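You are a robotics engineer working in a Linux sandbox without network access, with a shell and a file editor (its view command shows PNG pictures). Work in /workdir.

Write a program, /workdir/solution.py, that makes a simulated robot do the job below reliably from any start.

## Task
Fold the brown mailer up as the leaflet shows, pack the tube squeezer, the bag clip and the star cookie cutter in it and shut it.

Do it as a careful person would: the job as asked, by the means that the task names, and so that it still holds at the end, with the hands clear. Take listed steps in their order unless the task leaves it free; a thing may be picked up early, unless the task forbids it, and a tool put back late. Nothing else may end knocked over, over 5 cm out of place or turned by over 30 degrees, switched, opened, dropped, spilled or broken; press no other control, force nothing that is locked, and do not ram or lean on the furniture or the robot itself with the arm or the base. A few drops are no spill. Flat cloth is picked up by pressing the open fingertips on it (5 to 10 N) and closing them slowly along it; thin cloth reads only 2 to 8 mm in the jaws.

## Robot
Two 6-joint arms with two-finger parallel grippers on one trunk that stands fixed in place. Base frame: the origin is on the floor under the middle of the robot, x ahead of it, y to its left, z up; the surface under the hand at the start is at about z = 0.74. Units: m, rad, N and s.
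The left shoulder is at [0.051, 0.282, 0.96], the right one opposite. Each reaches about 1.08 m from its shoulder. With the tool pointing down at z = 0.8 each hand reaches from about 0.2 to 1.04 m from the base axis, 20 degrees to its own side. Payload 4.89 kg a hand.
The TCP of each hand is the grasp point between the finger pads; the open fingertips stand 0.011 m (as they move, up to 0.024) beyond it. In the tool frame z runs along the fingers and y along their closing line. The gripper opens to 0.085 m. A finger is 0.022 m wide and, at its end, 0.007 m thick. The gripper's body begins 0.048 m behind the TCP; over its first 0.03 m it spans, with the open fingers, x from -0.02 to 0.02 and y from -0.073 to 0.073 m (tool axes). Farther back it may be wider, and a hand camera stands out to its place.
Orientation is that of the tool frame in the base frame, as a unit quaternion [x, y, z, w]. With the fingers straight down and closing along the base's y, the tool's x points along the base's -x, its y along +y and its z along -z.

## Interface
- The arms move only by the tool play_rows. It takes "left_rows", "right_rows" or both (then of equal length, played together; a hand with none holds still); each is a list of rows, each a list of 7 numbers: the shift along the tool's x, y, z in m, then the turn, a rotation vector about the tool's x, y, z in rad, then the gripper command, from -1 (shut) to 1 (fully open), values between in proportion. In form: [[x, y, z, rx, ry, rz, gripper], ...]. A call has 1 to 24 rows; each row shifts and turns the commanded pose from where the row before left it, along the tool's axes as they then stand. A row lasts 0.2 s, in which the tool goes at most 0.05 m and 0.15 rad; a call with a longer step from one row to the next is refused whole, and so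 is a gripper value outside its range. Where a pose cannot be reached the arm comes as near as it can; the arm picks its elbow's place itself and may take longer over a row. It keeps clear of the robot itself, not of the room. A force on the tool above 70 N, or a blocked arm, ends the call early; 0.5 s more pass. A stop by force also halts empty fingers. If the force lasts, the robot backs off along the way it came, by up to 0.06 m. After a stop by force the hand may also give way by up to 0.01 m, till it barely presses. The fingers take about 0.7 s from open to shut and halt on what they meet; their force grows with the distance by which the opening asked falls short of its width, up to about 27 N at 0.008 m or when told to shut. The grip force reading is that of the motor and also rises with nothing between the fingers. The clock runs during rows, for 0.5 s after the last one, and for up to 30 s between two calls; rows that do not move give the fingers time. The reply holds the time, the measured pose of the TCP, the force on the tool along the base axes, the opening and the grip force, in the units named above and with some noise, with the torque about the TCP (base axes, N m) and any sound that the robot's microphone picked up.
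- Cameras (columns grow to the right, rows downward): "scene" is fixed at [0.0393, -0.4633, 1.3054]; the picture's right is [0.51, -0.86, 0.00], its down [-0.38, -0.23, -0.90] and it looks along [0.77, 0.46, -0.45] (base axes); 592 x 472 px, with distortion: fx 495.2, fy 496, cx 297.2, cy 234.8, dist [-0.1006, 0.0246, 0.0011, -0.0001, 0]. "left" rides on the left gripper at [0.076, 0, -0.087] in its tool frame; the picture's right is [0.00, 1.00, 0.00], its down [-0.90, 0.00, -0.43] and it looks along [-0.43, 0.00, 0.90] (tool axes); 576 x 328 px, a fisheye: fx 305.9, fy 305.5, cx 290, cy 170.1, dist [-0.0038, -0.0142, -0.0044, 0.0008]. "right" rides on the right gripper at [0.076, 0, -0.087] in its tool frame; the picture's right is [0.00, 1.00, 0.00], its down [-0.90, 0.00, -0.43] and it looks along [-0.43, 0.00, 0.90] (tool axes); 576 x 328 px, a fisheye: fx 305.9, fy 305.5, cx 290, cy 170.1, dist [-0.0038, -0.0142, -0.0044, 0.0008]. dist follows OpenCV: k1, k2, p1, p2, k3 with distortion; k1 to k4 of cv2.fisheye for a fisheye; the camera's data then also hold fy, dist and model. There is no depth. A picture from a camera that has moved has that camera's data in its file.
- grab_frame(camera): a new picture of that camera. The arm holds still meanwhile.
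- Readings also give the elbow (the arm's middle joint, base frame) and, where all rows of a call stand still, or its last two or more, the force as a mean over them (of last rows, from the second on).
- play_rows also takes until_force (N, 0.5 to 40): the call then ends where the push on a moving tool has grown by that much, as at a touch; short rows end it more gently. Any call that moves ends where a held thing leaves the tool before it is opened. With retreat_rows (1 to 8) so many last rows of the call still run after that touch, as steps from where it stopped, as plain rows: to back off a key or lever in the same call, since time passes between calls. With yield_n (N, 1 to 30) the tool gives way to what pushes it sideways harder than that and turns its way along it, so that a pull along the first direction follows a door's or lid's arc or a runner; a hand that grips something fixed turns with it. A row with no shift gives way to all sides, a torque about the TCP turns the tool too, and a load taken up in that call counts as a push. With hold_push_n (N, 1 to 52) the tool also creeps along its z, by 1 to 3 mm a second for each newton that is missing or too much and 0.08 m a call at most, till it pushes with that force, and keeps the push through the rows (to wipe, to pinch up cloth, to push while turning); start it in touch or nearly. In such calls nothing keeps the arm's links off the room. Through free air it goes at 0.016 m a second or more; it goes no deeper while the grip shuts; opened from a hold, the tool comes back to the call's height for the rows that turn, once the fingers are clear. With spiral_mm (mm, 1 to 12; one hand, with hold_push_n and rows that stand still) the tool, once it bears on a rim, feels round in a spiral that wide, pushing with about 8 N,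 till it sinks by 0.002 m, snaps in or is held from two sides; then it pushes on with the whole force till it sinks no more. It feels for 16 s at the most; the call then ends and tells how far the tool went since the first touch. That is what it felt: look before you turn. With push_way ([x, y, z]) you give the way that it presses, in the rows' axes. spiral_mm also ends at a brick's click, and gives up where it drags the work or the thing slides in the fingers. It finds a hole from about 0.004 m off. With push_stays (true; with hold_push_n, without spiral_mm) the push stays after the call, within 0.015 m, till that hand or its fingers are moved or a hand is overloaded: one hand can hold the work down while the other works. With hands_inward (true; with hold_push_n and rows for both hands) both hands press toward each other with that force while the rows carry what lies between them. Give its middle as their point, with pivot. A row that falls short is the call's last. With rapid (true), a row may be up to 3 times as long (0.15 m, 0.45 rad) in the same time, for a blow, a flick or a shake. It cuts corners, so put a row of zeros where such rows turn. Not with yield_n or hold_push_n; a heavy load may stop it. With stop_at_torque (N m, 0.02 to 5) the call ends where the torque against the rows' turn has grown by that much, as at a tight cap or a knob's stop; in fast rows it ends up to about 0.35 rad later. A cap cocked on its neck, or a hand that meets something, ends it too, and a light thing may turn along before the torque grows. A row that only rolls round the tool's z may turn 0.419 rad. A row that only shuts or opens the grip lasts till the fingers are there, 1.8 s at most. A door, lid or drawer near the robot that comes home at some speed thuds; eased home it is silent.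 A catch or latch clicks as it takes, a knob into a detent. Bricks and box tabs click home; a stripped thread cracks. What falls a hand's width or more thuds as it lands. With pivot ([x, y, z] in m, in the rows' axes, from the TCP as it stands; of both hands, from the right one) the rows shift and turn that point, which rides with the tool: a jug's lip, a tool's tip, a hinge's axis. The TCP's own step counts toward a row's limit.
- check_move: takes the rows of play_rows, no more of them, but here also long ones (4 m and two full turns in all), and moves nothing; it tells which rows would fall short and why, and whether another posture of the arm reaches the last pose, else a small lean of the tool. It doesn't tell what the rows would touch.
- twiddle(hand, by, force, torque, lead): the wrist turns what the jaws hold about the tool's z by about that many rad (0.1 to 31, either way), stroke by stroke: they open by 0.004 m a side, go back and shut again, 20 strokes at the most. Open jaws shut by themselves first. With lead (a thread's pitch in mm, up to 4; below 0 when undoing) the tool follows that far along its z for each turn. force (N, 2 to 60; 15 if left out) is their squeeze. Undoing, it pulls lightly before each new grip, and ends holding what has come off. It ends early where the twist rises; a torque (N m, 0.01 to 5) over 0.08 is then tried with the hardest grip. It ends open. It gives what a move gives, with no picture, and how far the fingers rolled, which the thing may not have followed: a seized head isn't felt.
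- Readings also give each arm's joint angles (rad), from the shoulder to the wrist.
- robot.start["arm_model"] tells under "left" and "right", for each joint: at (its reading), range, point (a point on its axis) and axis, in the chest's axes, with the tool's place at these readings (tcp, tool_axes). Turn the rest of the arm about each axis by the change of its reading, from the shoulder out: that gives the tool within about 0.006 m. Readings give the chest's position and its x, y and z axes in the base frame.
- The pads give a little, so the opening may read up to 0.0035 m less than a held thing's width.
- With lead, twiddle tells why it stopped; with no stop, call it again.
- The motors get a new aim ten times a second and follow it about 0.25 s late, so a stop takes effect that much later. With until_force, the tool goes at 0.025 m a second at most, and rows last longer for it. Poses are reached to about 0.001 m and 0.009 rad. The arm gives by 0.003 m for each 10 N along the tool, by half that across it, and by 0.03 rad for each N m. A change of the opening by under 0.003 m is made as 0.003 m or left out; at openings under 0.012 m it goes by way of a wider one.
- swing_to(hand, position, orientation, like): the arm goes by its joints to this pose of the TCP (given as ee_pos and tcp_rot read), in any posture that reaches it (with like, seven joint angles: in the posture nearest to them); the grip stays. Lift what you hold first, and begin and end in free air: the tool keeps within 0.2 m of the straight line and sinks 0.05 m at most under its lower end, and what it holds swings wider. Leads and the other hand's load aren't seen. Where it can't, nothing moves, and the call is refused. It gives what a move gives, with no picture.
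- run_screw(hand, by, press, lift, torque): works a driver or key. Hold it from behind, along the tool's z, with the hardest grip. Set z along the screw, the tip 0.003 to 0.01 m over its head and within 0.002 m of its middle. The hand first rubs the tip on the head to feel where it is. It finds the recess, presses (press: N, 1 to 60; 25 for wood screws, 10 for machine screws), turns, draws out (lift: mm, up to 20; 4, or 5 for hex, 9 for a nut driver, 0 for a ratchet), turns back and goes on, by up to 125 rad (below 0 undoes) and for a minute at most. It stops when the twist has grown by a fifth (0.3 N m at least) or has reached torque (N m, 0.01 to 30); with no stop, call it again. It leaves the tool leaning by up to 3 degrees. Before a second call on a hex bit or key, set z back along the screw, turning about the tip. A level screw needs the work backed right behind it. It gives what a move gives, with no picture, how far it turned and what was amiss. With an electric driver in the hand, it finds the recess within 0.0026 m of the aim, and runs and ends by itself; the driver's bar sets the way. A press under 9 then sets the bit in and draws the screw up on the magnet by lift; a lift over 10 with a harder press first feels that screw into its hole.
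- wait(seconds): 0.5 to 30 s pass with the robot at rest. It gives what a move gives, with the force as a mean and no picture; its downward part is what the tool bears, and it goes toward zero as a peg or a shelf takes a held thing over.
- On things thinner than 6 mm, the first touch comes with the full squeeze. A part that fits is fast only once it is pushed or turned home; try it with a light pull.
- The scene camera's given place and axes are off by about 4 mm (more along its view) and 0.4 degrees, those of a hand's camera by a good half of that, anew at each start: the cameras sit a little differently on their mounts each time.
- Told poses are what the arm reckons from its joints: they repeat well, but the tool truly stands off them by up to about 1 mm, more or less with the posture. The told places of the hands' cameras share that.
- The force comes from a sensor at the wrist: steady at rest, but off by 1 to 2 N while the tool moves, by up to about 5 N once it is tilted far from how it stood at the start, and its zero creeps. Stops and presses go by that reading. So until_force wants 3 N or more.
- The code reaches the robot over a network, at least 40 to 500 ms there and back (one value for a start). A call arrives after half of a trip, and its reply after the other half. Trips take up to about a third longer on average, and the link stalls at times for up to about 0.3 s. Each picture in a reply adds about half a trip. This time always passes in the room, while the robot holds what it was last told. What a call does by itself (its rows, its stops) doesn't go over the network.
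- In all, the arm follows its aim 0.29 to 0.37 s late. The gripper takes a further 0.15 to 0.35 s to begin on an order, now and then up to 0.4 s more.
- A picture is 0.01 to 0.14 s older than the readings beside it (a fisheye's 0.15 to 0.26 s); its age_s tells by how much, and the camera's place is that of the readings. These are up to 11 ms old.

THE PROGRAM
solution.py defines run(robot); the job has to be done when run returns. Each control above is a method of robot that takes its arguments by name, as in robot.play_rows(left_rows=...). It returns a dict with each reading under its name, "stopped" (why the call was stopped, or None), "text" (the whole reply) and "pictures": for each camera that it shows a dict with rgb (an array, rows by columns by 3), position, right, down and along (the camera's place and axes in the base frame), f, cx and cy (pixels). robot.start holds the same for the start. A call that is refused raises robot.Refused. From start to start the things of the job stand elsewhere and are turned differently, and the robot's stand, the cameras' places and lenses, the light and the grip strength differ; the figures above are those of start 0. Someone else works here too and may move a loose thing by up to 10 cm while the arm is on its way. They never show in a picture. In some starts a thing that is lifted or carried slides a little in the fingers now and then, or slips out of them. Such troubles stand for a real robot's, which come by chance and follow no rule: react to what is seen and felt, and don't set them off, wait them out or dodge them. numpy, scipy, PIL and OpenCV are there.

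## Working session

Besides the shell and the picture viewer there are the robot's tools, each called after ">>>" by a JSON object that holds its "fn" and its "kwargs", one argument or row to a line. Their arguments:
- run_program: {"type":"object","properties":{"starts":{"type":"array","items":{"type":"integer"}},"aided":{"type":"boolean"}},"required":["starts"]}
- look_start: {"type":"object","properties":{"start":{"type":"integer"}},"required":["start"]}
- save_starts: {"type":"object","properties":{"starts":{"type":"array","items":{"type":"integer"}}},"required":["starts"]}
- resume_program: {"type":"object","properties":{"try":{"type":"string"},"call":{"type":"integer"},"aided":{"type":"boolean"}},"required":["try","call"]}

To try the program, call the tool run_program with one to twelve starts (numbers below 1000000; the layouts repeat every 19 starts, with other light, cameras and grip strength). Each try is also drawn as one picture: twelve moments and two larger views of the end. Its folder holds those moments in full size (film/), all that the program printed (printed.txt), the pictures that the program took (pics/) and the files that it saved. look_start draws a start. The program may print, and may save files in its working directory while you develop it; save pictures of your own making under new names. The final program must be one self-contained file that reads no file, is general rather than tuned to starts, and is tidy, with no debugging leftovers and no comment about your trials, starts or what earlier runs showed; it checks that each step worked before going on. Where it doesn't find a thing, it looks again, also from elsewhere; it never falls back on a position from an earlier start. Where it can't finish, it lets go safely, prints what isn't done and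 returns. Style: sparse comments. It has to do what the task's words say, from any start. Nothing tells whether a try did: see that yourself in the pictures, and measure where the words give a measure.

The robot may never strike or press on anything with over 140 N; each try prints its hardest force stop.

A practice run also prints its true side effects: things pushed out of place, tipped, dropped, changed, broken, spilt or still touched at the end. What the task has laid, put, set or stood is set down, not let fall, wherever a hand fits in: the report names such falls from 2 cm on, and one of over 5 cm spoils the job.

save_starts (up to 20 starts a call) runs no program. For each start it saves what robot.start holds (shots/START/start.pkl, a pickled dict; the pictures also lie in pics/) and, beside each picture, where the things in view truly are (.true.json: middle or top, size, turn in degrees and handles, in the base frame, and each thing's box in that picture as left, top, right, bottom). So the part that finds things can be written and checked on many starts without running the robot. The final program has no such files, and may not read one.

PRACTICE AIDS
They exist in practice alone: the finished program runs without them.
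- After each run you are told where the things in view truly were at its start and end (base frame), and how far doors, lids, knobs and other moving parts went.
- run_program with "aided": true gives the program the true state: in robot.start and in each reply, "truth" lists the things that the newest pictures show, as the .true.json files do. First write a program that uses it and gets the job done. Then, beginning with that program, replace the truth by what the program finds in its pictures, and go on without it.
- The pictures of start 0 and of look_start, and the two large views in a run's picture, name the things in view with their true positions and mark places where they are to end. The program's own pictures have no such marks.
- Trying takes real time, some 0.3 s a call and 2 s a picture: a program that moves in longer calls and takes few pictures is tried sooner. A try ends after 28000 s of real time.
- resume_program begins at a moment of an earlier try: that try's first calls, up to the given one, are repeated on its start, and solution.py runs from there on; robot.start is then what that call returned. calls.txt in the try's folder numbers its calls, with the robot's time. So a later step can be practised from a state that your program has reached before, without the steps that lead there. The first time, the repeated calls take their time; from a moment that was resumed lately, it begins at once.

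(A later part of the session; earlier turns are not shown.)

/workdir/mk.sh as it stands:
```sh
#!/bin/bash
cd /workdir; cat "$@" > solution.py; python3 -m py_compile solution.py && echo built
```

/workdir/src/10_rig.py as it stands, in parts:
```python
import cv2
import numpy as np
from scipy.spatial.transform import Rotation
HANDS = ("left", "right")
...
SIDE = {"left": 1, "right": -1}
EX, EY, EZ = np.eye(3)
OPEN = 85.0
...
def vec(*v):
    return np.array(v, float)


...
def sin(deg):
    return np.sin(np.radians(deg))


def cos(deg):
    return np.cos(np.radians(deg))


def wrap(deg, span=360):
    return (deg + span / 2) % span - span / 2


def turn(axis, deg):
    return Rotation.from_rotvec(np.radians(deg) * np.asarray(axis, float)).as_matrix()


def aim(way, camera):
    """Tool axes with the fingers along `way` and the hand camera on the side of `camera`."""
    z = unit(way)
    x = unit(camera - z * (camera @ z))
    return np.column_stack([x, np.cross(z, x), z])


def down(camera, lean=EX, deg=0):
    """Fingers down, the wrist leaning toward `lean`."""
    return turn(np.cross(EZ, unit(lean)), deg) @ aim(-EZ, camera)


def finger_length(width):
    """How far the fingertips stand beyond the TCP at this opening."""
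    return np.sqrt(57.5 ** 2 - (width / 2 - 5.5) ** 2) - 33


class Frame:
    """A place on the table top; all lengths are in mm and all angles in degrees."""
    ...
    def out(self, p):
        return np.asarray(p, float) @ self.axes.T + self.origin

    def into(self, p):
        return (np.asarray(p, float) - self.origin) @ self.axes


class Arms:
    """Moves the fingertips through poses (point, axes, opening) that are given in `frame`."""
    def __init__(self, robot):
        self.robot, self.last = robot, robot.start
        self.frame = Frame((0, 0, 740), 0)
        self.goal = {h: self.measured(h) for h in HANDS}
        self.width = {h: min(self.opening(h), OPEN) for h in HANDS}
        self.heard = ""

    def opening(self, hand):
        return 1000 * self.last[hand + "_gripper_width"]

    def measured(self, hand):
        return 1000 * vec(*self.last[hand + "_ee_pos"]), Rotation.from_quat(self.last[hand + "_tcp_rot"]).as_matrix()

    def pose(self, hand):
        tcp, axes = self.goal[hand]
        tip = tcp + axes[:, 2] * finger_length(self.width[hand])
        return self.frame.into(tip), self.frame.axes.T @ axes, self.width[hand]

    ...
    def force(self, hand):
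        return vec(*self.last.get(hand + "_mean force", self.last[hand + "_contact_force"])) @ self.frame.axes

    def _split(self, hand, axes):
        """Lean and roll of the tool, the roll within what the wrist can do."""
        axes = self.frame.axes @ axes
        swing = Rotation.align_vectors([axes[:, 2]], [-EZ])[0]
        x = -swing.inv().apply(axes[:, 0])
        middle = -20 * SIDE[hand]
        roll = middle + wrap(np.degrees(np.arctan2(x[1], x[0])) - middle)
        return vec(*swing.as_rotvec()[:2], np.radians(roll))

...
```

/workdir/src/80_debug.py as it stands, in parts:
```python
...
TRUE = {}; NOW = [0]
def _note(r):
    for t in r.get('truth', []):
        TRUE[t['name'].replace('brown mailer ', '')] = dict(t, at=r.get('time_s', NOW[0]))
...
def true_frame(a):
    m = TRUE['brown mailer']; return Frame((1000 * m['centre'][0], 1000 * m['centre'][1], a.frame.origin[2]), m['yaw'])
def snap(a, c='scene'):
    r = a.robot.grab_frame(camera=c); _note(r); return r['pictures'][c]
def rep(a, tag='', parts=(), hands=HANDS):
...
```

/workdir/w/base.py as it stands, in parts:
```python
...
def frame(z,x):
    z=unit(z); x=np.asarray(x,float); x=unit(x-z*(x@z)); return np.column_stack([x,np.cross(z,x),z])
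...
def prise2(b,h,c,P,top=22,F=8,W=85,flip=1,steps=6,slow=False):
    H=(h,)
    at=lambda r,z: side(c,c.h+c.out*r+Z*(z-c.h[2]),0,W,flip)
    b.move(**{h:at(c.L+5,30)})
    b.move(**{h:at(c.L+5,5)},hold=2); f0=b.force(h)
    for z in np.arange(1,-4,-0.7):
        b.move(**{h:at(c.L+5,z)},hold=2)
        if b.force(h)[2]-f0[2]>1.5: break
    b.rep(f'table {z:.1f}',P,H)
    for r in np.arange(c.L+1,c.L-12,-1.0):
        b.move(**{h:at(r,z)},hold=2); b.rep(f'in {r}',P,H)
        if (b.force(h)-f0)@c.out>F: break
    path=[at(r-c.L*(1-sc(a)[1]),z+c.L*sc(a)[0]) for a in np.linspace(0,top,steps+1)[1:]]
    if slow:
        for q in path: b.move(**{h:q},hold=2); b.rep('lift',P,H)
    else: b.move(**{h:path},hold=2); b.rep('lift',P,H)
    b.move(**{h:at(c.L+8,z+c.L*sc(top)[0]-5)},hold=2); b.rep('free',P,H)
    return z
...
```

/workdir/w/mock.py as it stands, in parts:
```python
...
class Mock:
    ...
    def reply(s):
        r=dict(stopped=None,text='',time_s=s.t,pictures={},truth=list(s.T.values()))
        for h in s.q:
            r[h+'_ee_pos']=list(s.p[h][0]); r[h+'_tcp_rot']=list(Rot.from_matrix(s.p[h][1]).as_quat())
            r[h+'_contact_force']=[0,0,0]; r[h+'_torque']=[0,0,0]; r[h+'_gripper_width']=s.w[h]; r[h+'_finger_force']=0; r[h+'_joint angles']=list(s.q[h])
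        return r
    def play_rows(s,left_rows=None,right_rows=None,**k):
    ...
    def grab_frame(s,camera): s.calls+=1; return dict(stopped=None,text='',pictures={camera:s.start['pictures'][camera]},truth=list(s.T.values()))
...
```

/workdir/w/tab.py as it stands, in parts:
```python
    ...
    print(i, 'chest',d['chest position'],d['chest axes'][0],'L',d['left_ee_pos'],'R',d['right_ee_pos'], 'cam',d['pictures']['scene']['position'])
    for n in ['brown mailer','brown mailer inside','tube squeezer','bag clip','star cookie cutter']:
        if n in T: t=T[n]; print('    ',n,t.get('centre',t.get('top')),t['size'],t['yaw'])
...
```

View /workdir/w/a.png

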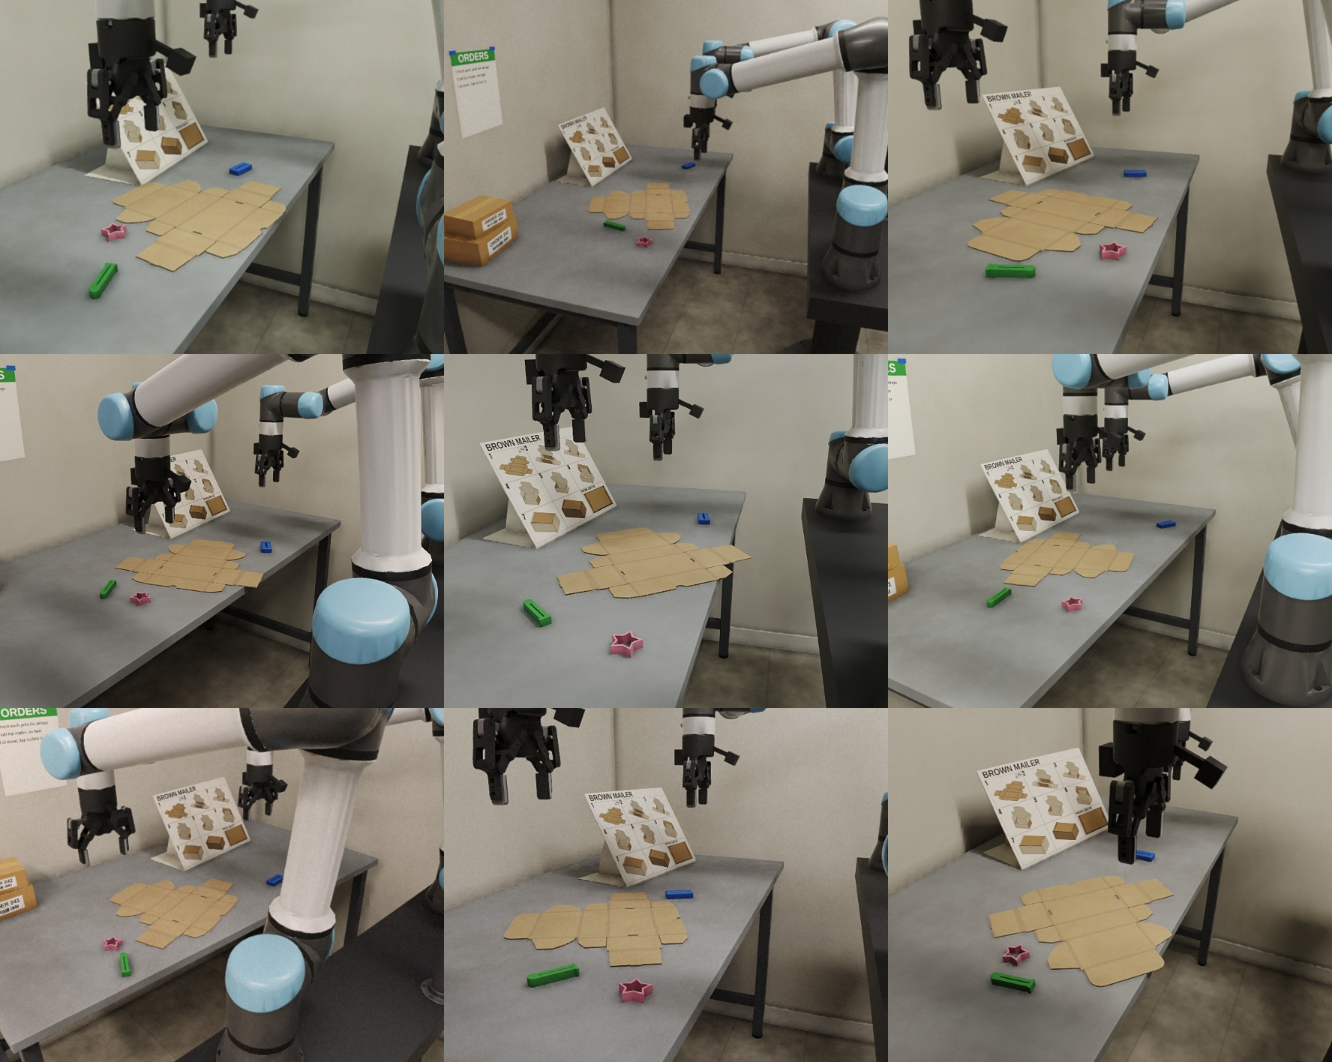

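```bash
cd /workdir; python3 - <<'E'
s=open('src/10_rig.py').read()
i=s.index('    def _split(')
s=s[:i]+'''    def _state(self, hand, point, axes, width):
        """A pose as numbers to interpolate: point, lean, roll (within the wrist's range) and opening."""
        axes = self.frame.axes @ axes
        lean = Rotation.align_vectors([axes[:, 2]], [-EZ])[0]
        x = -lean.inv().apply(axes[:, 0])
        middle = -20 * SIDE[hand]
        roll = middle + wrap(np.degrees(np.arctan2(x[1], x[0])) - middle)
        return vec(*point, *lean.as_rotvec()[:2], np.radians(roll), width)

    def _steps(self, states, step):
        """Cuts the legs between the states into steps that fit in a row."""
        steps = {h: [self._state(h, *self.pose(h))] for h in states}
        for i in range(max(map(len, states.values()))):
            legs = {h: (steps[h][-1], s[min(i, len(s) - 1)] - steps[h][-1]) for h, s in states.items()}
            count = 1
            for _, d in legs.values():
                angle = np.linalg.norm(d[3:5]) + abs(d[5])
                count = max(count, (np.linalg.norm(d[:3]) + 24 * angle) / step, angle / 0.14, abs(d[6]) / 20)
            count = int(np.ceil(count - 1e-6))
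            for hand, (begin, d) in legs.items():
                steps[hand] += [begin + d * k / count for k in range(1, count + 1)]
        return {h: s[1:] for h, s in steps.items()}

    def _row(self, hand, state):
        axes = Rotation.from_rotvec([*state[3:5], 0]).as_matrix() @ turn(EZ, np.degrees(state[5])) @ down(-EX)
        tcp = self.frame.out(state[:3]) - axes[:, 2] * finger_length(state[6])
        old_tcp, old_axes = self.goal[hand]
        self.goal[hand], self.width[hand] = (tcp, axes), state[6]
        spin = Rotation.from_matrix(old_axes.T @ axes).as_rotvec()
        return [float(x) for x in (*((tcp - old_tcp) @ old_axes / 1000), *spin, np.clip(2 * state[6] / OPEN - 1, -1, 1))]

    def move(self, paths, step=40, rest=2, free=False, **options):
        """Plays a pose or a list of poses for each hand, then rests. Returns why it ended early, or None.

        `free` says that the hands end in free air, where the commanded pose can be taken from the readings."""
        states = {h: [self._state(h, *pose) for pose in (p if isinstance(p, list) else [p])] for h, p in paths.items()}
        states = self._steps(states, step)
        states = {h: s + s[-1:] * rest for h, s in states.items()}
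        while left := len(next(iter(states.values()))):
            count = left if left <= 24 else min(24, left - 4)
            rows = {h + "_rows": [self._row(h, state) for state in s[:count]] for h, s in states.items()}
            self.take(self.robot.play_rows(**rows, **options))
            why = self.last["stopped"]
            for hand in states:
                off = np.linalg.norm(self.measured(hand)[0] - self.goal[hand][0])
                if why or off > 4 + np.linalg.norm(self.force(hand)) or free and count == left:
                    self.goal[hand] = self.measured(hand)
            if why and "left the tool" not in why:
                return why
            if why:
                self.dropped = True
                count = min(int(re.search(r"row (\\d+)", self.last["text"])[1]), left - 1)
            states = {h: s[count:] for h, s in states.items()}
            if count < left:
                states = self._steps(states, 45)
        return None

    def take(self, reply):
        self.last = reply
        self.heard += reply["text"]

    def shift(self, hand, by, width=None, **options):
        point, axes, now = self.pose(hand)
        return self.move({hand: (point + by, axes, now if width is None else width)}, **options)

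    def wait(self, seconds):
        self.take(self.robot.wait(seconds=seconds))

    def picture(self, hand):
        return self.robot.grab_frame(camera=hand)["pictures"][hand]
'''
s=s.replace('import cv2\n','import re\n\nimport cv2\n').replace('self.heard = ""','self.heard, self.dropped = "", False')
open('src/10_rig.py','w').write(s)
E
cat > src/x2.py <<'E'

ITEMS={'tube squeezer':34,'bag clip':22,'star cookie cutter':48}
ROOM=Frame((0,0,740),0)
CENTRE=vec(0,46,0)
SPOTS=[vec(x*s,y,0) for x,y in((193,0),(110,-80),(108,178),(45,242),(45,-85),(125,0),(110,80)) for s in(1,-1)]
def item_pose(name):
    t=TRUE[name]; return Frame((1000*t['centre'][0],1000*t['centre'][1],740),t['yaw'])
def near_roll(a,hand,axis):
    c=axis if (a.frame.axes@axis)[0]<0 else -axis
    return c
def pick(a,h,name):
    a.frame=item_pose(name); R=down(near_roll(a,h,EX)); w=ITEMS[name]
    a.move({h:[(vec(0,0,90),R,w+24),(vec(0,0,30),R,w+24)]},free=True)
    a.move({h:[(vec(0,0,4),R,w+24)]},step=12,rest=0)
    a.move({h:[(vec(0,0,4),R,w)]},rest=0); p=a.pose(h)
    a.move({h:(vec(0,0,4)-EZ*(finger_length(w-10)-finger_length(w)),R,w-10)},rest=4); rep(a,'grip '+name,(),(h,))
    a.shift(h,90*EZ,step=25); rep(a,'lifted',(),(h,))
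def put(a,h,name,frame,gap=16):
    a.frame=frame; R=down(near_roll(a,h,EX)); w=ITEMS[name]; dz=finger_length(w-10)-finger_length(w)
    a.move({h:[(vec(0,0,94),R,w-10),(vec(0,0,20),R,w-10)]},free=True)
    a.move({h:(vec(0,0,4-dz),R,w-10)},step=6); rep(a,'set',(),(h,))
    a.move({h:(vec(0,0,4),R,w+gap)},rest=3)
    a.shift(h,90*EZ,step=25,free=True)
def drag(a,now,to,edge):
    a.frame=ROOM
    c0,c1=now.out(CENTRE),to.out(CENTRE); dy=np.clip(wrap(to.yaw-now.yaw)*1.1,-65,65)
    way=[(c0,0),(c1,0)]+[(c1,dy*k/6) for k in range(1,7)]
    def track(s): return np.array([ROOM.into(c+turn(EZ,now.yaw+y)@(s-CENTRE)) for c,y in way])
    tracks=[t for t in map(track,SPOTS) if t[:,0].min()>edge+20 and t[:,0].max()<920]
    pair=max(((l,r) for l in tracks for r in tracks),key=lambda p:(p[0]-p[1])[:,1].min())
    print('pair',pair[0][0],pair[1][0],(pair[0]-pair[1])[:,1].min())
    P={h:[(p,turn(EZ,y-dy/2)@down(-EX),0) for p,(c,y) in zip(t,way)] for h,t in zip(HANDS,pair)}
    lift=lambda q,z:(q[0]+z*EZ,q[1],q[2])
    a.move({h:[lift(P[h][0],60),lift(P[h][0],10)] for h in HANDS},free=True)
    a.move({h:lift(P[h][0],-1.5) for h in HANDS},step=4); rep(a,'pressed')
    a.move({h:[lift(q,-1.5) for q in P[h][1:]] for h in HANDS},step=14); rep(a,'dragged')
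    a.move({h:lift(P[h][-1],60) for h in HANDS},free=True)
def run(robot):
    a=Arms(robot); _note(robot.start); snap(a); edge=457
    for h,n,p in(('left','bag clip',(560,560)),('left','star cookie cutter',(660,560)),('right','tube squeezer',(560,-420))):
        pick(a,h,n); put(a,h,n,Frame((*p,740),0))
    to=Frame((edge+190,60,740),0)
    for i in range(4):
        a.frame=ROOM; snap(a); now=true_frame(a); print('now',now.origin,now.yaw)
        if abs(now.yaw)<6 and np.linalg.norm(now.origin-to.origin)<25: break
        drag(a,now,to,edge)
    snap(a)
E
./mk.sh src/10_rig.py src/80_debug.py src/x2.py; python3 w/mock.py 4 | grep -e '!!' -e mock -e Error -e pair
```

```text
built
pair [811.3  35.1   0. ] [ 579.2 -226.5    0. ] 261.5057810407219
pair [811.3  35.1   0. ] [ 579.2 -226.5    0. ] 261.5057810407219
pair [811.3  35.1   0. ] [ 579.2 -226.5    0. ] 261.5057810407219
pair [811.3  35.1   0. ] [ 579.2 -226.5    0. ] 261.5057810407219
mock done t=116 calls=53
```

>>> {"fn": "run_program", "kwargs": {
  "starts": [4],
  "aided": true
}}

```text
start 4: the program ran to its end; ended at 92 s after 42 calls; force stops 0; side effects: none; picture: runs/019_start4/film.png
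truly, at the start (base frame, m): brown mailer middle [0.616, -0.037, 0.741], turned -101.0 degrees; tube squeezer middle [0.724, -0.266, 0.748], turned 28.0 degrees; brown mailer inside top [0.62, -0.038, 0.743], turned -101.0 degrees; bag clip middle [0.76, 0.167, 0.748], turned 44.0 degrees; star cookie cutter middle [0.602, 0.307, 0.748], turned 109.0 degrees; brown mailer right inner wall middle [0.58, -0.228, 0.741], turned to -0.0 degrees (shut 90.0, open 0.0); brown mailer right wall top middle [0.586, -0.194, 0.741], turned to -0.0 degrees (shut 90.0, open 0.0); brown mailer right front ear middle [0.515, -0.133, 0.741], turned to -0.0 degrees (shut 90.0, open 0.0); brown mailer right outer wall middle [0.593, -0.16, 0.741], turned to -0.0 degrees (shut 90.0, open 0.0); brown mailer left inner wall middle [0.653, 0.153, 0.741], turned to -0.0 degrees (shut 90.0, open 0.0); brown mailer right back ear middle [0.675, -0.163, 0.741], turned to 0.0 degrees (shut 90.0, open 0.0); brown mailer left wall top middle [0.647, 0.119, 0.741], turned to -0.0 degrees (shut 90.0, open 0.0); brown mailer left front ear middle [0.558, 0.088, 0.741], turned to -0.0 degrees (shut 90.0, open 0.0); brown mailer left outer wall middle [0.64, 0.085, 0.741], turned to -0.0 degrees (shut 90.0, open 0.0); brown mailer front wall middle [0.535, -0.022, 0.741], turned to 0.0 degrees (shut 90.0, open 0.0); brown mailer left back ear middle [0.718, 0.058, 0.741], turned to 0.0 degrees (shut 90.0, open 0.0)
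truly, at the end (base frame, m): brown mailer middle [0.65, 0.076, 0.742], turned -4.0 degrees; tube squeezer middle [0.56, -0.42, 0.748], turned 0.0 degrees; brown mailer inside top [0.65, 0.08, 0.743], turned -4.0 degrees; bag clip middle [0.561, 0.56, 0.748], turned 0.0 degrees; star cookie cutter middle [0.661, 0.559, 0.748], turned 179.0 degrees; brown mailer right front ear middle [0.756, -0.014, 0.742], turned to -0.0 degrees (shut 90.0, open 0.0); brown mailer left lid wing middle [0.558, 0.247, 0.742], turned to 0.1 degrees (shut 90.0, open 0.0); brown mailer right outer wall middle [0.775, 0.066, 0.742], turned to 0.0 degrees (shut 90.0, open 0.0); brown mailer right wall top middle [0.809, 0.064, 0.742], turned to -0.3 degrees (shut 90.0, open 0.0); brown mailer tuck flap middle [0.668, 0.317, 0.742], turned to 0.0 degrees (shut 90.0, open 0.0); brown mailer lid middle [0.662, 0.24, 0.742], turned to -0.0 degrees (shut 90.0, open 0.0); brown mailer right inner wall middle [0.843, 0.061, 0.742], turned to 0.3 degrees (shut 90.0, open 0.0); brown mailer front wall middle [0.644, -0.007, 0.742], turned to 0.0 degrees (shut 90.0, open 0.0); brown mailer left back ear middle [0.544, 0.165, 0.742], turned to 0.1 degrees (shut 90.0, open 0.0); brown mailer back wall middle [0.656, 0.159, 0.742], turned to 0.0 degrees (shut 90.0, open 0.0); brown mailer right back ear middle [0.768, 0.149, 0.742], turned to 0.1 degrees (shut 90.0, open 0.0)
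truly, parts that move: brown mailer right inner wall turns from 90 (shut) to 0 (open) degrees: -0 at the start, -0 to 0.4 on the way, 0.3 at the end; brown mailer right wall top turns from 90 (shut) to 0 (open) degrees: -0 at the start, -0.3 to -0 on the way, -0.3 at the end; brown mailer right front ear turns from 90 (shut) to 0 (open) degrees: -0 at the start, -0.1 to -0 on the way, -0 at the end; brown mailer right outer wall turns from 90 (shut) to 0 (open) degrees: -0 at the start, -0 to -0 on the way, 0 at the end; brown mailer left inner wall turns from 90 (shut) to 0 (open) degrees: -0 at the start, -0 to -0 on the way, 0 at the end; brown mailer right back ear turns from 90 (shut) to 0 (open) degrees: 0 at the start, 0 to 0.1 on the way, 0.1 at the end; brown mailer left wall top turns from 90 (shut) to 0 (open) degrees: -0 at the start, -0 to -0 on the way, 0 at the end; brown mailer left front ear turns from 90 (shut) to 0 (open) degrees: -0 at the start, -0 to 0.1 on the way, 0.1 at the end
grip bag clip t=9 l:[-0.4  1.1  3. ] F[-0.9  0.7  0.2] w17.9
lifted t=11 l:[-0.1  0.4 93.3] F[-1.1  0.6 -0.1] w17.9
set t=17 l:[ 0.2 -0.2  5.1] F[-2.  -0.9  5.1] w17.9
grip star cookie cutter t=30 l:[0.5 0.3 4.2] F[-0.2  0.3 -0.1] w48.0
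lifted t=32 l:[ 0.7  0.8 94.1] F[-0.4  0.8 -0.2] w48.0
set t=37 l:[0.5 0.  4. ] F[-0.4 -0.3  0.8] w48.0
grip tube squeezer t=50 r:[0.6 0.8 4.2] F[0.3 0.4 0. ] w33.9
lifted t=52 r:[ 0.4  0.8 93.8] F[-0.3  0.1 -0.4] w33.9
set t=57 r:[0.3 0.2 4.7] F[-0.2  0.1 -0.3] w33.9
now [616. -37. 740.] -101.0
pair [811.3  35.1   0. ] [ 579.2 -226.5    0. ] 261.5057810407219
pressed t=68 l:[812.   36.    2.4] F[0.6 1.1 6.5] w0.0 r:[ 579.1 -226.2    2.1] F[-3.  -0.9  9.2] w0.0
dragged t=76 l:[637.1 276.   -0.7] F[ 1.2 -1.1  2.1] w0.0 r:[775.4 -45.5   2.2] F[-3.7 -2.  10.2] w0.0
now [675.  96. 740.] -55.0
pair [847.4 271.7   0. ] [672.6 -40.    0. ] 305.66148423359687
pressed t=83 l:[848.  271.6   2.2] F[-3.  -0.3  8. ] w0.0 r:[672.4 -40.1   2.4] F[-1.7 -0.5  7.5] w0.0
dragged t=90 l:[585.6 298.2   2.3] F[ 3.2 -0.3  9.3] w0.0 r:[767.7  -9.3   2.2] F[-3.7 -2.5 10.9] w0.0
now [650.  76. 740.] -4.0
```

```bash
cd /workdir; cat > src/40_fold.py <<'E'


CARD = 3.0
WALL = 62.5


class Crease:
    """A level fold line through `point`, whose panel lies flat along `out`."""

    def __init__(self, point, out, length):
        self.point, self.out, self.length = vec(*point), vec(*out), length

    def along(self, deg):
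        return cos(deg) * self.out + sin(deg) * EZ

    def edge(self, deg):
        return self.point + self.length * self.along(deg)

    def pusher(self, corner, tilt, width):
        """The pose that puts the lower edge of the fingers' inward side at `corner`."""
        outward = self.along(-tilt)
        return corner + 11 * outward, aim(-self.along(90 - tilt), outward), width

    def behind(self, edge, deg, tilt, depth, width):
        """Fingers behind a panel that ends at `edge` and points along `deg`, reaching `depth` past that end."""
        corner = edge - CARD / 2 * self.along(deg + 90) - depth * self.along(max(deg, 90 - tilt))
        return self.pusher(corner, tilt, width)


def hold(arms, hand, point, axes, force=24):
    """Presses the card on the table with shut fingers."""
    arms.move({hand: [(point + 90 * EZ, axes, 0), (point + 6 * EZ, axes, 0)]}, free=True)
    zero = arms.force(hand)
    arms.shift(hand, -12 * EZ, step=4)
    for _ in range(3):
        felt = arms.force(hand) - zero
        rep(arms, f'hold {felt}', (), (hand,))
        error = felt - force * EZ
        if np.abs(error).max() < 4:
            break
        arms.shift(hand, np.clip(0.3 * error, -4, 4), step=3)


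def prise(arms, hand, crease, width, P=()):
    """Catches a flat panel's edge on the side of the fingers and lifts it until it stays off the table."""
    def at(r, z):
        return {hand: crease.pusher(crease.point * (1, 1, 0) + r * crease.out + z * EZ, 0, width)}

    r, z = crease.length + 6, 1.4
    arms.move({hand: [at(r, 70)[hand], at(r, 5)[hand]]}, free=True)
    zero = arms.force(hand)
    while z > -2.5 and (arms.force(hand) - zero)[2] < 1.5:
        z -= 0.7
        arms.move(at(r, z))
    rep(arms, f'table {z:.1f}', P, (hand,))
    r = crease.length + 1
    for _ in range(12):
        arms.move(at(r, z), step=2)
        felt = (arms.force(hand) - zero) @ crease.out
        rep(arms, f'in {r - crease.length:.1f} {felt:.1f}', P, (hand,))
        if felt > 7.5:
            break
        r -= np.clip((9 - felt) / 3.5, 0.6, 1.5)
    for part in ((0.7, 1.4, 2.1, 3, 4, 5, 6), (7.5, 9, 11, 13), (15, 17, 19, 21, 23, 25, 27)):
        arms.move({hand: [at(r - crease.length * (1 - cos(d)), z + crease.length * sin(d))[hand] for d in part]})
        rep(arms, f'lift {part[-1]}', P, (hand,))
    arms.move({hand: [at(crease.length + 8, 20)[hand], at(crease.length + 8, 4)[hand]]}, step=12, free=True)
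    rep(arms, 'free', P, (hand,))
    return z


def raise_front(arms):
    crease = Crease((0, -51.5, 1.5), -EY, WALL); P=['front wall']
    hold(arms, "left", vec(0, 24, CARD), down(EY, EY, 20))
    prise(arms, "right", crease, OPEN, P)

    def pose(deg):
        tilt = np.interp(deg, [8, 28, 90, 145], [0, 30, 30, 15])
        preload = np.interp(deg, [15, 45], [4, 0])
        return crease.behind(crease.edge(deg) - preload * crease.out, deg, tilt, np.interp(deg, [8, 18, 40], [6, 6, 12]), OPEN)

    for lo,hi in((8,45),(45,90),(90,144)):
        arms.move({"right": [pose(d) for d in np.linspace(lo, hi, 9)]}, step=15); rep(arms,f'push {hi}',P)
    arms.wait(7); rep(arms,'held',P)
    arms.move({"right": [pose(d) for d in np.linspace(144, 60, 8)]}); rep(arms,'back',P)
    arms.shift("right", vec(0, -30, 90), free=True)
    arms.shift("left", 100 * EZ, free=True); rep(arms,'end',P+['box','left front ear','right front ear'])


def raise_back(arms):
    flap = Crease((0, 214, 1.5), EY, 57); P=['back wall','lid','tuck flap']
    hold(arms, "right", vec(0, -22, CARD), down(-EY, -EY, 8))
    prise(arms, "left", flap, 76, P)

    def chain(back, lid, tuck, tilt, depth):
        edge = vec(0, 51.5, 1.5) + 62.8 * flap.along(back) + 99.7 * flap.along(back + lid) + 57 * flap.along(back + lid + tuck)
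        return flap.behind(edge, back + lid + tuck, tilt, depth, 76)

    knots = np.array([(0, 0, 18, 0, 14), (0, 0, 30, 20, 12), (1, 1, 42, 35, 14), (10, 8, 38, 35, 18), (30, 22, 32, 35, 20), (52, 36, 28, 35, 20)])
    path = [chain(*(a + (b - a) * k / 4)) for a, b in zip(knots, knots[1:]) for k in range(4)] + [chain(*knots[-1])]
    for i in(0,8,16):
        arms.move({"left": path[i:i+8]}, step=15); rep(arms,f'lift',P)
    arms.wait(4); rep(arms,'held',P)
    arms.move({"left": path[:11:-1]}, step=25); rep(arms,'down',P)
    arms.shift("left", vec(0, 60, 10), free=True); rep(arms,'off',P)

    def wing(back, lid, width, away=0):
        way = flap.along(back + lid)
        axes = aim(-cos(15) * way + sin(15) * EX, -EX)
        return vec(-106, 51.5, 1.5) + 62.8 * flap.along(back) + 50 * way - away * axes[:, 2], axes, width

    arms.shift("left", vec(-130, 0, 110))
    arms.move({"left": [wing(26, 16, OPEN, 110), wing(26, 16, OPEN, 0)]}, step=25); rep(arms,'astride',P); snap(arms)
    arms.move({"left": wing(26, 16, 0)}, rest=4); rep(arms,'pinched',P)
    knots = np.array([(26, 16), (55, -8), (100, -45), (140, -80)])
    path = [wing(*(a + (b - a) * k / 5), 0) for a, b in zip(knots, knots[1:]) for k in range(1, 6)]
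    for i in(0,5,10):
        arms.move({"left": path[i:i+5]}, step=12); rep(arms,'bend',P)
    arms.wait(7); rep(arms,'held',P); snap(arms)
    arms.move({"left": [wing(b, l, 0) for b, l in np.linspace((140, -80), (84, -46), 6)]}, step=15); rep(arms,'back',P)
    arms.move({"left": [wing(84, -46, 50), wing(84, -46, 50, 90)]}, free=True); rep(arms,'off',P)
    arms.shift("right", 130 * EZ, free=True); snap(arms); rep(arms,'end',P+['box','front wall','left back ear','right back ear'])
E
cat > src/x3.py <<'E'

def run(robot):
    a=Arms(robot); _note(robot.start); snap(a); a.frame=true_frame(a)
    raise_front(a); snap(a); a.frame=true_frame(a)
    a.move({'left':(vec(0,280,120),down(EY),76)})
    raise_back(a)
E
./mk.sh src/10_rig.py src/40_fold.py src/80_debug.py src/x3.py; python3 w/mock.py 4 .65 .076 -4 | grep -e '!!' -e mock -e Error -e pair;  python3 w/mock.py 4 .55 .076 10 | grep -e '!!' -e mock -e Error -e pair; python3 w/mock.py 4 .78 .076 -10 | grep -e '!!' -e mock -e Error -e pair
```

```text
built
mock done t=172 calls=85
  !! call 74 t=146: left falls short [-0. -0. -0. -0.  0.  0.] q=[-0.6 -0.1  0.   2.9  2.8  0.7 -0.3]
mock done t=172 calls=85
mock done t=172 calls=85
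```

>>> {"fn": "resume_program", "kwargs": {
  "try": "019_start4",
  "call": 42,
  "aided": true
}}

```text
start 4: the program ran to its end; ended at 239 s after 63 calls; force stops 0; side effects: none; picture: runs/020_start4/film.png
truly, at the start (base frame, m): brown mailer middle [0.616, -0.037, 0.741], turned -101.0 degrees; tube squeezer middle [0.724, -0.266, 0.748], turned 28.0 degrees; brown mailer inside top [0.62, -0.038, 0.743], turned -101.0 degrees; bag clip middle [0.76, 0.167, 0.748], turned 44.0 degrees; star cookie cutter middle [0.602, 0.307, 0.748], turned 109.0 degrees; brown mailer right inner wall middle [0.58, -0.228, 0.741], turned to -0.0 degrees (shut 90.0, open 0.0); brown mailer right wall top middle [0.586, -0.194, 0.741], turned to -0.0 degrees (shut 90.0, open 0.0); brown mailer right front ear middle [0.515, -0.133, 0.741], turned to -0.0 degrees (shut 90.0, open 0.0); brown mailer right outer wall middle [0.593, -0.16, 0.741], turned to -0.0 degrees (shut 90.0, open 0.0); brown mailer left inner wall middle [0.653, 0.153, 0.741], turned to -0.0 degrees (shut 90.0, open 0.0); brown mailer right back ear middle [0.675, -0.163, 0.741], turned to 0.0 degrees (shut 90.0, open 0.0); brown mailer left wall top middle [0.647, 0.119, 0.741], turned to -0.0 degrees (shut 90.0, open 0.0); brown mailer left front ear middle [0.558, 0.088, 0.741], turned to -0.0 degrees (shut 90.0, open 0.0); brown mailer left outer wall middle [0.64, 0.085, 0.741], turned to -0.0 degrees (shut 90.0, open 0.0); brown mailer front wall middle [0.535, -0.022, 0.741], turned to 0.0 degrees (shut 90.0, open 0.0); brown mailer left back ear middle [0.718, 0.058, 0.741], turned to 0.0 degrees (shut 90.0, open 0.0)
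truly, at the end (base frame, m): brown mailer middle [0.65, 0.076, 0.742], turned -4.0 degrees; tube squeezer middle [0.56, -0.42, 0.748], turned 0.0 degrees; brown mailer inside top [0.65, 0.08, 0.743], turned -4.0 degrees; bag clip middle [0.561, 0.56, 0.748], turned 0.0 degrees; star cookie cutter middle [0.661, 0.559, 0.748], turned 179.0 degrees; brown mailer front wall middle [0.646, 0.021, 0.772], turned to 81.9 degrees (shut 90.0, open 0.0); brown mailer left front ear middle [0.534, 0.028, 0.771], turned to -0.7 degrees (shut 90.0, open 0.0); brown mailer left lid wing middle [0.556, 0.247, 0.742], turned to 0.1 degrees (shut 90.0, open 0.0); brown mailer right front ear middle [0.758, 0.013, 0.771], turned to -0.7 degrees (shut 90.0, open 0.0); brown mailer back wall middle [0.655, 0.159, 0.742], turned to -0.0 degrees (shut 90.0, open 0.0); brown mailer left back ear middle [0.543, 0.165, 0.742], turned to 0.1 degrees (shut 90.0, open 0.0); brown mailer left outer wall middle [0.525, 0.085, 0.742], turned to 0.0 degrees (shut 90.0, open 0.0); brown mailer right outer wall middle [0.774, 0.068, 0.742], turned to 0.1 degrees (shut 90.0, open 0.0); brown mailer lid middle [0.661, 0.24, 0.742], turned to 0.1 degrees (shut 90.0, open 0.0); brown mailer right back ear middle [0.768, 0.15, 0.742], turned to 0.1 degrees (shut 90.0, open 0.0); brown mailer left wall top middle [0.49, 0.087, 0.742], turned to 0.0 degrees (shut 90.0, open 0.0)
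truly, parts that move: brown mailer right inner wall turns from 90 (shut) to 0 (open) degrees: -0 at the start, -0 to 0.4 on the way, 0.3 at the end; brown mailer right wall top turns from 90 (shut) to 0 (open) degrees: -0 at the start, -0.3 to -0 on the way, -0.3 at the end; brown mailer right front ear turns from 90 (shut) to 0 (open) degrees: -0 at the start, -8.6 to -0 on the way, -0.7 at the end; brown mailer right outer wall turns from 90 (shut) to 0 (open) degrees: -0 at the start, -0 to 0.1 on the way, 0.1 at the end; brown mailer left inner wall turns from 90 (shut) to 0 (open) degrees: -0 at the start, -0 to -0 on the way, 0 at the end; brown mailer right back ear turns from 90 (shut) to 0 (open) degrees: 0 at the start, 0 to 0.1 on the way, 0.1 at the end; brown mailer left wall top turns from 90 (shut) to 0 (open) degrees: -0 at the start, -0 to -0 on the way, 0 at the end; brown mailer left front ear turns from 90 (shut) to 0 (open) degrees: -0 at the start, -8.6 to 0.2 on the way, -0.7 at the end
0.0 tf=0.0
in -2.0 2.5 t=172 l:[  0.  281.8  -0.1] F[1.  2.7 2.1] w76.8 bw=0.0 l=-0.0 tf=0.0
in -3.5 5.9 t=174 l:[  0.  281.8  -0.1] F[-0.8  6.   4.4] w76.8 bw=0.0 l=-0.0 tf=0.0
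in -4.4 9.1 t=175 l:[ -0.  281.7   0.2] F[-0.2  9.2  4.1] w76.8 bw=0.0 l=-0.0 tf=0.0
lift 6 t=178 l:[  0. 281.   4.] F[-0.8  8.4 -0.7] w76.8 bw=0.4 l=0.9 tf=0.0
lift 13 t=180 l:[ -0.1 280.   11.4] F[-0.5  9.4 -0.1] w76.8 bw=1.4 l=2.3 tf=0.0
lift 27 t=183 l:[ -0.3 277.1  24.5] F[-0.3 14.5  1. ] w76.8 bw=1.7 l=5.9 tf=2.7
free t=185 l:[ -0.4 290.4   3.8] F[-0.  -1.   0.1] w76.4 bw=-0.0 l=0.2 tf=1.1
lift t=187 l:[  0.3 261.1  24. ] F[-0.2  0.5 -0.4] w76.4 r:[  0.9 -24.5   3.4] F[-1.1 -5.6 21.6] w0.0 bw=-0.0 l=0.2 tf=1.1
lift t=191 l:[  0.3 199.8 127.2] F[-0.   0.  -0.7] w76.4 r:[  0.9 -24.4   3.4] F[-1.  -5.2 21.6] w0.0 bw=-0.0 l=0.2 tf=1.1
lift t=194 l:[  0.8  88.2 179.1] F[-0.1  1.2 -0.8] w76.4 r:[  1.  -24.3   3.4] F[-0.9 -4.9 21.5] w0.0 bw=-0.0 l=0.2 tf=1.1?
held t=199 l:[  0.8  88.2 179.1] F[-0.1  1.5 -0.9] w76.4 r:[  1.1 -24.3   3.6] F[-0.8 -4.6 21.5] w0.0 bw=-0.0 l=0.2 tf=1.1?
down t=203 l:[  0.8 240.1  69.3] F[ 0.1  0.9 -0.5] w76.4 r:[  1.1 -24.2   3.6] F[-0.8 -4.3 21.6] w0.0 bw=-0.0 l=0.2 tf=1.1
off t=204 l:[  0.2 300.5  78.6] F[-0.3  0.4 -0.8] w76.4 r:[  1.1 -24.1   3.6] F[-0.7 -3.8 21.5] w0.0 bw=-0.0 l=0.2? tf=1.1
astride t=212 l:[-105.7  144.6   63.3] F[ 1.   0.7 -0.8] w85.0 r:[  1.2 -23.9   3.6] F[-0.7 -3.3 21.5] w0.0 bw=-0.0 l=0.2 tf=1.0
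pinched t=216 l:[-105.1  144.3   63. ] F[-0.7  1.2 -2. ] w0.0 r:[  1.2 -23.9   3.6] F[-0.5 -3.2 21.4] w0.0 bw=-0.0 l=0.2 tf=1.0
bend t=218 l:[-105.2  121.5   90.5] F[ 0.   1.1 -0.8] w0.0 r:[  1.1 -23.8   3.6] F[-0.4 -3.1 21.3] w0.0 bw=-0.0 l=0.2 tf=1.0?
bend t=220 l:[-105.2   68.9  105.3] F[ 0.1  0.7 -1.4] w0.0 r:[  1.1 -23.8   3.6] F[-0.4 -3.  21.4] w0.0 bw=-0.0 l=0.2? tf=1.0?
bend t=223 l:[-105.1   27.8   85.6] F[-0.5  0.7 -0.6] w0.0 r:[  1.1 -23.8   3.6] F[-0.5 -2.9 21.4] w0.0 bw=-0.0 l=0.2? tf=1.0?
held t=230 l:[-105.2   27.9   85.6] F[-0.4  0.7 -0.5] w0.0 r:[  1.2 -23.7   3.6] F[-0.3 -2.8 21.4] w0.0 bw=-0.0 l=0.2? tf=1.0?
back t=234 l:[-104.7   97.    95.9] F[-0.6  0.5 -0.9] w0.0 r:[  1.1 -23.5   3.3] F[-0.3 -2.6 21.5] w0.0 bw=-0.0 l=0.1 tf=1.0?
off t=237 l:[-128.8  164.6  149.4] F[-0.4  0.9 -1.4] w49.5 r:[  1.  -23.5   3.3] F[-0.1 -2.6 21.3] w0.0 bw=-0.0 l=0.1? tf=1.0?
end t=239 l:[-128.4  164.7  149.1] F[-0.2  0.6 -1.2] w49.5 r:[ -1.7 -22.7 122.4] F[-0.6 -0.6  0.7] w0.0 bw=-0.0 l=0.1 tf=1.0? box[ 0.1 -2. ]0 fw=81.9 lbe=0.1 rbe=0.1
```

```bash
cd /workdir; ls runs | tail -1; wc -l runs/020*/printed.txt
```

```text
020_start4
45 runs/020_start4/printed.txt
```

```bash
cd /workdir; head -24 runs/020*/printed.txt; grep -n . runs/020*/calls.txt | sed -n '40,75p' | cut -c1-110
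```

```text
hold [-6.8 -0.4 19. ] t=100 l:[ 0.8 23.8  5.7] F[-6.7  0.  19.3] w0.0
hold [-1.8 -0.6 22.4] t=101 l:[ 0.7 23.7  5.7] F[-1.7 -0.1 22.8] w0.0
table -1.4 t=110 r:[  -0.1 -130.8   -0.3] F[-0.4  0.   3.1] w85.0 fw=0.0
in 1.0 2.3 t=112 r:[   0.4 -126.    -0.3] F[ 0.2 -2.2  3.5] w85.0 fw=0.0
in -0.5 3.9 t=113 r:[   0.6 -125.5   -0.3] F[-1.  -3.8  4.2] w85.0 fw=-0.0
in -2.0 7.2 t=115 r:[   0.6 -125.5   -0.3] F[-0.2 -7.1  4.5] w85.0 fw=-0.0
in -2.6 11.2 t=116 r:[   0.5 -125.5   -0.3] F[ -1.3 -11.1   5.3] w85.0 fw=-0.0
lift 6 t=119 r:[   0.3 -124.8    3.2] F[ 0.5 -9.3 -1.4] w85.0 fw=3.2
lift 13 t=121 r:[   0.3 -123.8   10.4] F[-0.9 -9.6 -1.8] w85.0 fw=9.4
lift 27 t=124 r:[   0.4 -119.1   26. ] F[ -0.7 -11.   -0.1] w85.0 fw=24.1
free t=126 r:[   0.3 -133.     3.7] F[-0.3 -0.  -0.2] w85.0 fw=6.4
push 45 t=129 l:[ 1.  26.2  5.5] F[-1.8  5.8 21.9] w0.0 r:[   0.3 -101.3   28.8] F[ 1.4 -6.3 -0.6] w85.0 fw=42.1
push 90 t=132 l:[ 0.9 26.2  5.5] F[-1.7  5.8 21.8] w0.0 r:[ -0.  -63.2  47.4] F[ 0.4 -5.1  2.5] w85.0 fw=86.6
push 144 t=135 l:[ 0.9 26.1  5.5] F[-1.4  5.8 21.6] w0.0 r:[ -0.3 -22.7  32. ] F[ 0.1 -6.1  5.7] w85.4 fw=138.8
held t=142 l:[ 0.9 26.1  5.5] F[-1.4  5.6 21.7] w0.0 r:[ -0.4 -22.5  31.8] F[ 0.1 -4.8  5.2] w85.4 fw=139.1
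back t=145 l:[ 0.9 26.1  5.5] F[-1.7  5.3 22. ] w0.0 r:[ -0.  -87.2  39.3] F[-0.3 -1.4  0.5] w85.0 fw=82.0
end t=149 l:[-1.5 23.5 96.5] F[-0.7 -0.2 -0.5] w0.0 r:[  -0.3 -117.2  128.7] F[-0.5 -1.3 -0.2] w85.0 fw=82.0 box[-0.1  2. ]0 lfe=-0.8 rfe=-0.8
hold [-3.4 -1.8 13.7] t=156 r:[  0.6 -22.2   3.7] F[-3.6 -1.7 13.7] w0.0
hold [-2.8 -1.1 19.9] t=158 r:[  0.6 -22.2   3.6] F[-3.  -1.1 19.9] w0.0
hold [-0.8  0.6 21.2] t=160 r:[  0.7 -22.2   3.5] F[-1.   0.6 21.2] w0.0
table -1.4 t=168 l:[  0.2 288.9  -0.3] F[ 0.2 -0.2  3.5] w76.8 bw=0.0 l=-0.0 tf=0.0
in 1.0 1.3 t=169 l:[  0.3 283.7  -0.2] F[-0.3  1.5  2.3] w76.8 bw=0.0 l=-0.0 tf=0.0
in -0.5 1.8 t=171 l:[  0.3 282.2  -0.1] F[-0.5  1.9  4.3] w76.8 bw=0.0 l=-0.0 tf=0.0
in -2.0 2.5 t=172 l:[  0.  281.8  -0.1] F[1.  2.7 2.1] w76.8 bw=0.0 l=-0.0 tf=0.0
40:40 91.5 s play_rows
41:41 91.6 s grab_frame
42:42 91.9 s grab_frame
43:43 92.2 s grab_frame
44:44 97.8 s play_rows
45:45 99.6 s play_rows
46:46 101.0 s play_rows
47:47 104.3 s play_rows
48:48 105.7 s play_rows
49:49 107.2 s play_rows
50:50 108.6 s play_rows
51:51 110.0 s play_rows
52:52 111.9 s play_rows
53:53 113.3 s play_rows
54:54 114.7 s play_rows
55:55 116.2 s play_rows
56:56 118.8 s play_rows
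57:57 120.8 s play_rows
58:58 123.5 s play_rows
59:59 125.5 s play_rows
60:60 128.6 s play_rows
61:61 131.6 s play_rows
62:62 134.7 s play_rows
63:63 142.3 s wait
64:64 145.2 s play_rows
65:65 147.0 s play_rows
66:66 148.9 s play_rows
67:67 149.1 s grab_frame
68:68 151.8 s play_rows
69:69 154.6 s play_rows
70:70 156.4 s play_rows
71:71 158.1 s play_rows
72:72 159.5 s play_rows
73:73 161.6 s play_rows
74:74 163.0 s play_rows
75:75 164.5 s play_rows
```

```bash
cd /workdir; python3 - <<'E'
s=open('src/40_fold.py').read()
i=s.index('def prise(')
s=s[:i]+'''def prise(arms, hand, crease, width, tilts, depth, P=()):
    """Catches a flat panel's edge on the side of the fingers; returns the fingers' pose for each angle of the panel."""
    def at(r, z):
        return {hand: crease.pusher(crease.point * (1, 1, 0) + r * crease.out + z * EZ, 0, width)}

    r, z = crease.length + 6, 0.5
    arms.move({hand: [at(r, 70)[hand], at(r, 5)[hand]]}, free=True)
    zero = arms.force(hand)
    while z > -2.5 and (arms.force(hand) - zero)[2] < 1.5:
        z -= 0.7
        arms.move(at(r, z))
    rep(arms, f'table {z:.1f}', P, (hand,))
    r = crease.length
    for _ in range(12):
        arms.move(at(r, z), step=2)
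        felt = (arms.force(hand) - zero) @ crease.out
        if felt > 8:
            break
        r -= np.clip((9.5 - felt) / 3.5, 0.6, 1.5)
    rep(arms, f'in {r - crease.length:.1f} {felt:.1f}', P, (hand,))

    def pose(deg):
        tilt = np.interp(deg, *tilts)
        steep = deg + tilt
        short = np.interp(steep, [55, 75], [crease.length - r, 0]) + crease.bow * min(deg / 20, 1)
        edge = crease.edge(deg) - short * crease.along(deg)
        return crease.behind(edge, deg, tilt, np.interp(steep, [48, 80], [-z, depth]), width)

    return pose


def sweep(arms, hand, pose, angles, P, **options):
    arms.move({hand: [pose(d) for d in angles]}, **options); rep(arms, f'to {angles[-1]:.0f}', P, (hand,))


def raise_front(arms):
    P=['front wall']
    hold(arms, "left", vec(0, 24, CARD), down(EY, EY, 20))
    pose = prise(arms, "right", Crease((0, -51.5, 1.5), -EY, WALL), OPEN, ([8, 26, 90, 145], [0, 30, 30, 15]), 12, P)
    sweep(arms, "right", pose, [0.7, 1.4, 2.1, 3, 4, 5, 6, 8, 10, 12], P)
    sweep(arms, "right", pose, np.arange(14, 31, 2), P)
    sweep(arms, "right", pose, np.arange(33, 55, 3), P)
    sweep(arms, "right", pose, np.arange(60, 145, 6), P)
    arms.wait(7); rep(arms,'held',P)
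    sweep(arms, "right", pose, np.linspace(144, 60, 8), P)
    arms.shift("right", vec(0, -30, 90), free=True)
    arms.shift("left", 100 * EZ, free=True); rep(arms,'end',P+['box','left front ear','right front ear'])


def raise_back(arms):
    back = Crease((0, 51.5, 1.5), EY, 219.5, 3); P=['back wall','lid','tuck flap']
    hold(arms, "right", vec(0, -22, CARD), down(-EY, -EY, 8))
    pose = prise(arms, "left", back, 76, ([2, 14], [0, 36]), 22, P)
    sweep(arms, "left", pose, [0.2, 0.4, 0.7, 1, 1.5, 2, 3, 4], P)
    sweep(arms, "left", pose, np.arange(5, 15, 1), P)
    sweep(arms, "left", pose, np.arange(16, 31, 2), P)
    sweep(arms, "left", pose, np.arange(33, 50, 3), P)
    sweep(arms, "left", pose, np.arange(52, 81, 4), P)
    arms.wait(4); rep(arms,'held',P)
    sweep(arms, "left", pose, np.linspace(80, 40, 8), P)
    arms.shift("left", vec(0, 60, 0), free=True); rep(arms,'off',P); snap(arms)


def set_back(arms):
    flap = Crease((0, 51.5, 1.5), EY, 219.5, 3); P=['back wall','lid','tuck flap']
    def wing(back, lid, width, away=0):
        way = flap.along(back + lid)
        axes = aim(-cos(15) * way + sin(15) * EX, -EX)
        return vec(-106, 51.5, 1.5) + 62.8 * flap.along(back) + 50 * way - away * axes[:, 2], axes, width

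    arms.shift("left", vec(-130, 0, 60))
    arms.move({"left": [wing(38, 4, OPEN, 110), wing(38, 4, OPEN, 0)]}, step=25); rep(arms,'astride',P); snap(arms)
    arms.move({"left": wing(38, 4, 0)}, rest=4); rep(arms,'pinched',P)
    knots = np.array([(38, 4), (60, -12), (100, -45), (140, -80)])
    path = [wing(*(a + (b - a) * k / 5), 0) for a, b in zip(knots, knots[1:]) for k in range(1, 6)]
    for i in(0,5,10):
        arms.move({"left": path[i:i+5]}, step=12); rep(arms,'bend',P)
    arms.wait(7); rep(arms,'held',P); snap(arms)
    arms.move({"left": [wing(b, l, 0) for b, l in np.linspace((140, -80), (84, -46), 6)]}, step=15); rep(arms,'back',P)
    arms.move({"left": [wing(84, -46, 50), wing(84, -46, 50, 90)]}, free=True); rep(arms,'off',P)
    arms.shift("right", 130 * EZ, free=True); snap(arms); rep(arms,'end',P+['box','front wall','left back ear','right back ear'])
'''
s=s.replace('''    def __init__(self, point, out, length):
        self.point, self.out, self.length = vec(*point), vec(*out), length''','''    def __init__(self, point, out, length, bow=0):
        self.point, self.out, self.length, self.bow = vec(*point), vec(*out), length, bow''')
s=s.replace("        rep(arms, f'hold {felt}', (), (hand,))\n","")
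s=s.replace("        arms.shift(hand, np.clip(0.3 * error, -4, 4), step=3)\n","        arms.shift(hand, np.clip(0.3 * error, -4, 4), step=3)\n    rep(arms, f'hold {felt}', (), (hand,))\n")
open('src/40_fold.py','w').write(s)
E
echo "    set_back(a)" >> src/x3.py
./mk.sh src/10_rig.py src/40_fold.py src/80_debug.py src/x3.py; python3 w/mock.py 4 .65 .076 -4 | grep -e '!!' -e mock -e Error -e pair
```

```text
built
mock done t=158 calls=79
```

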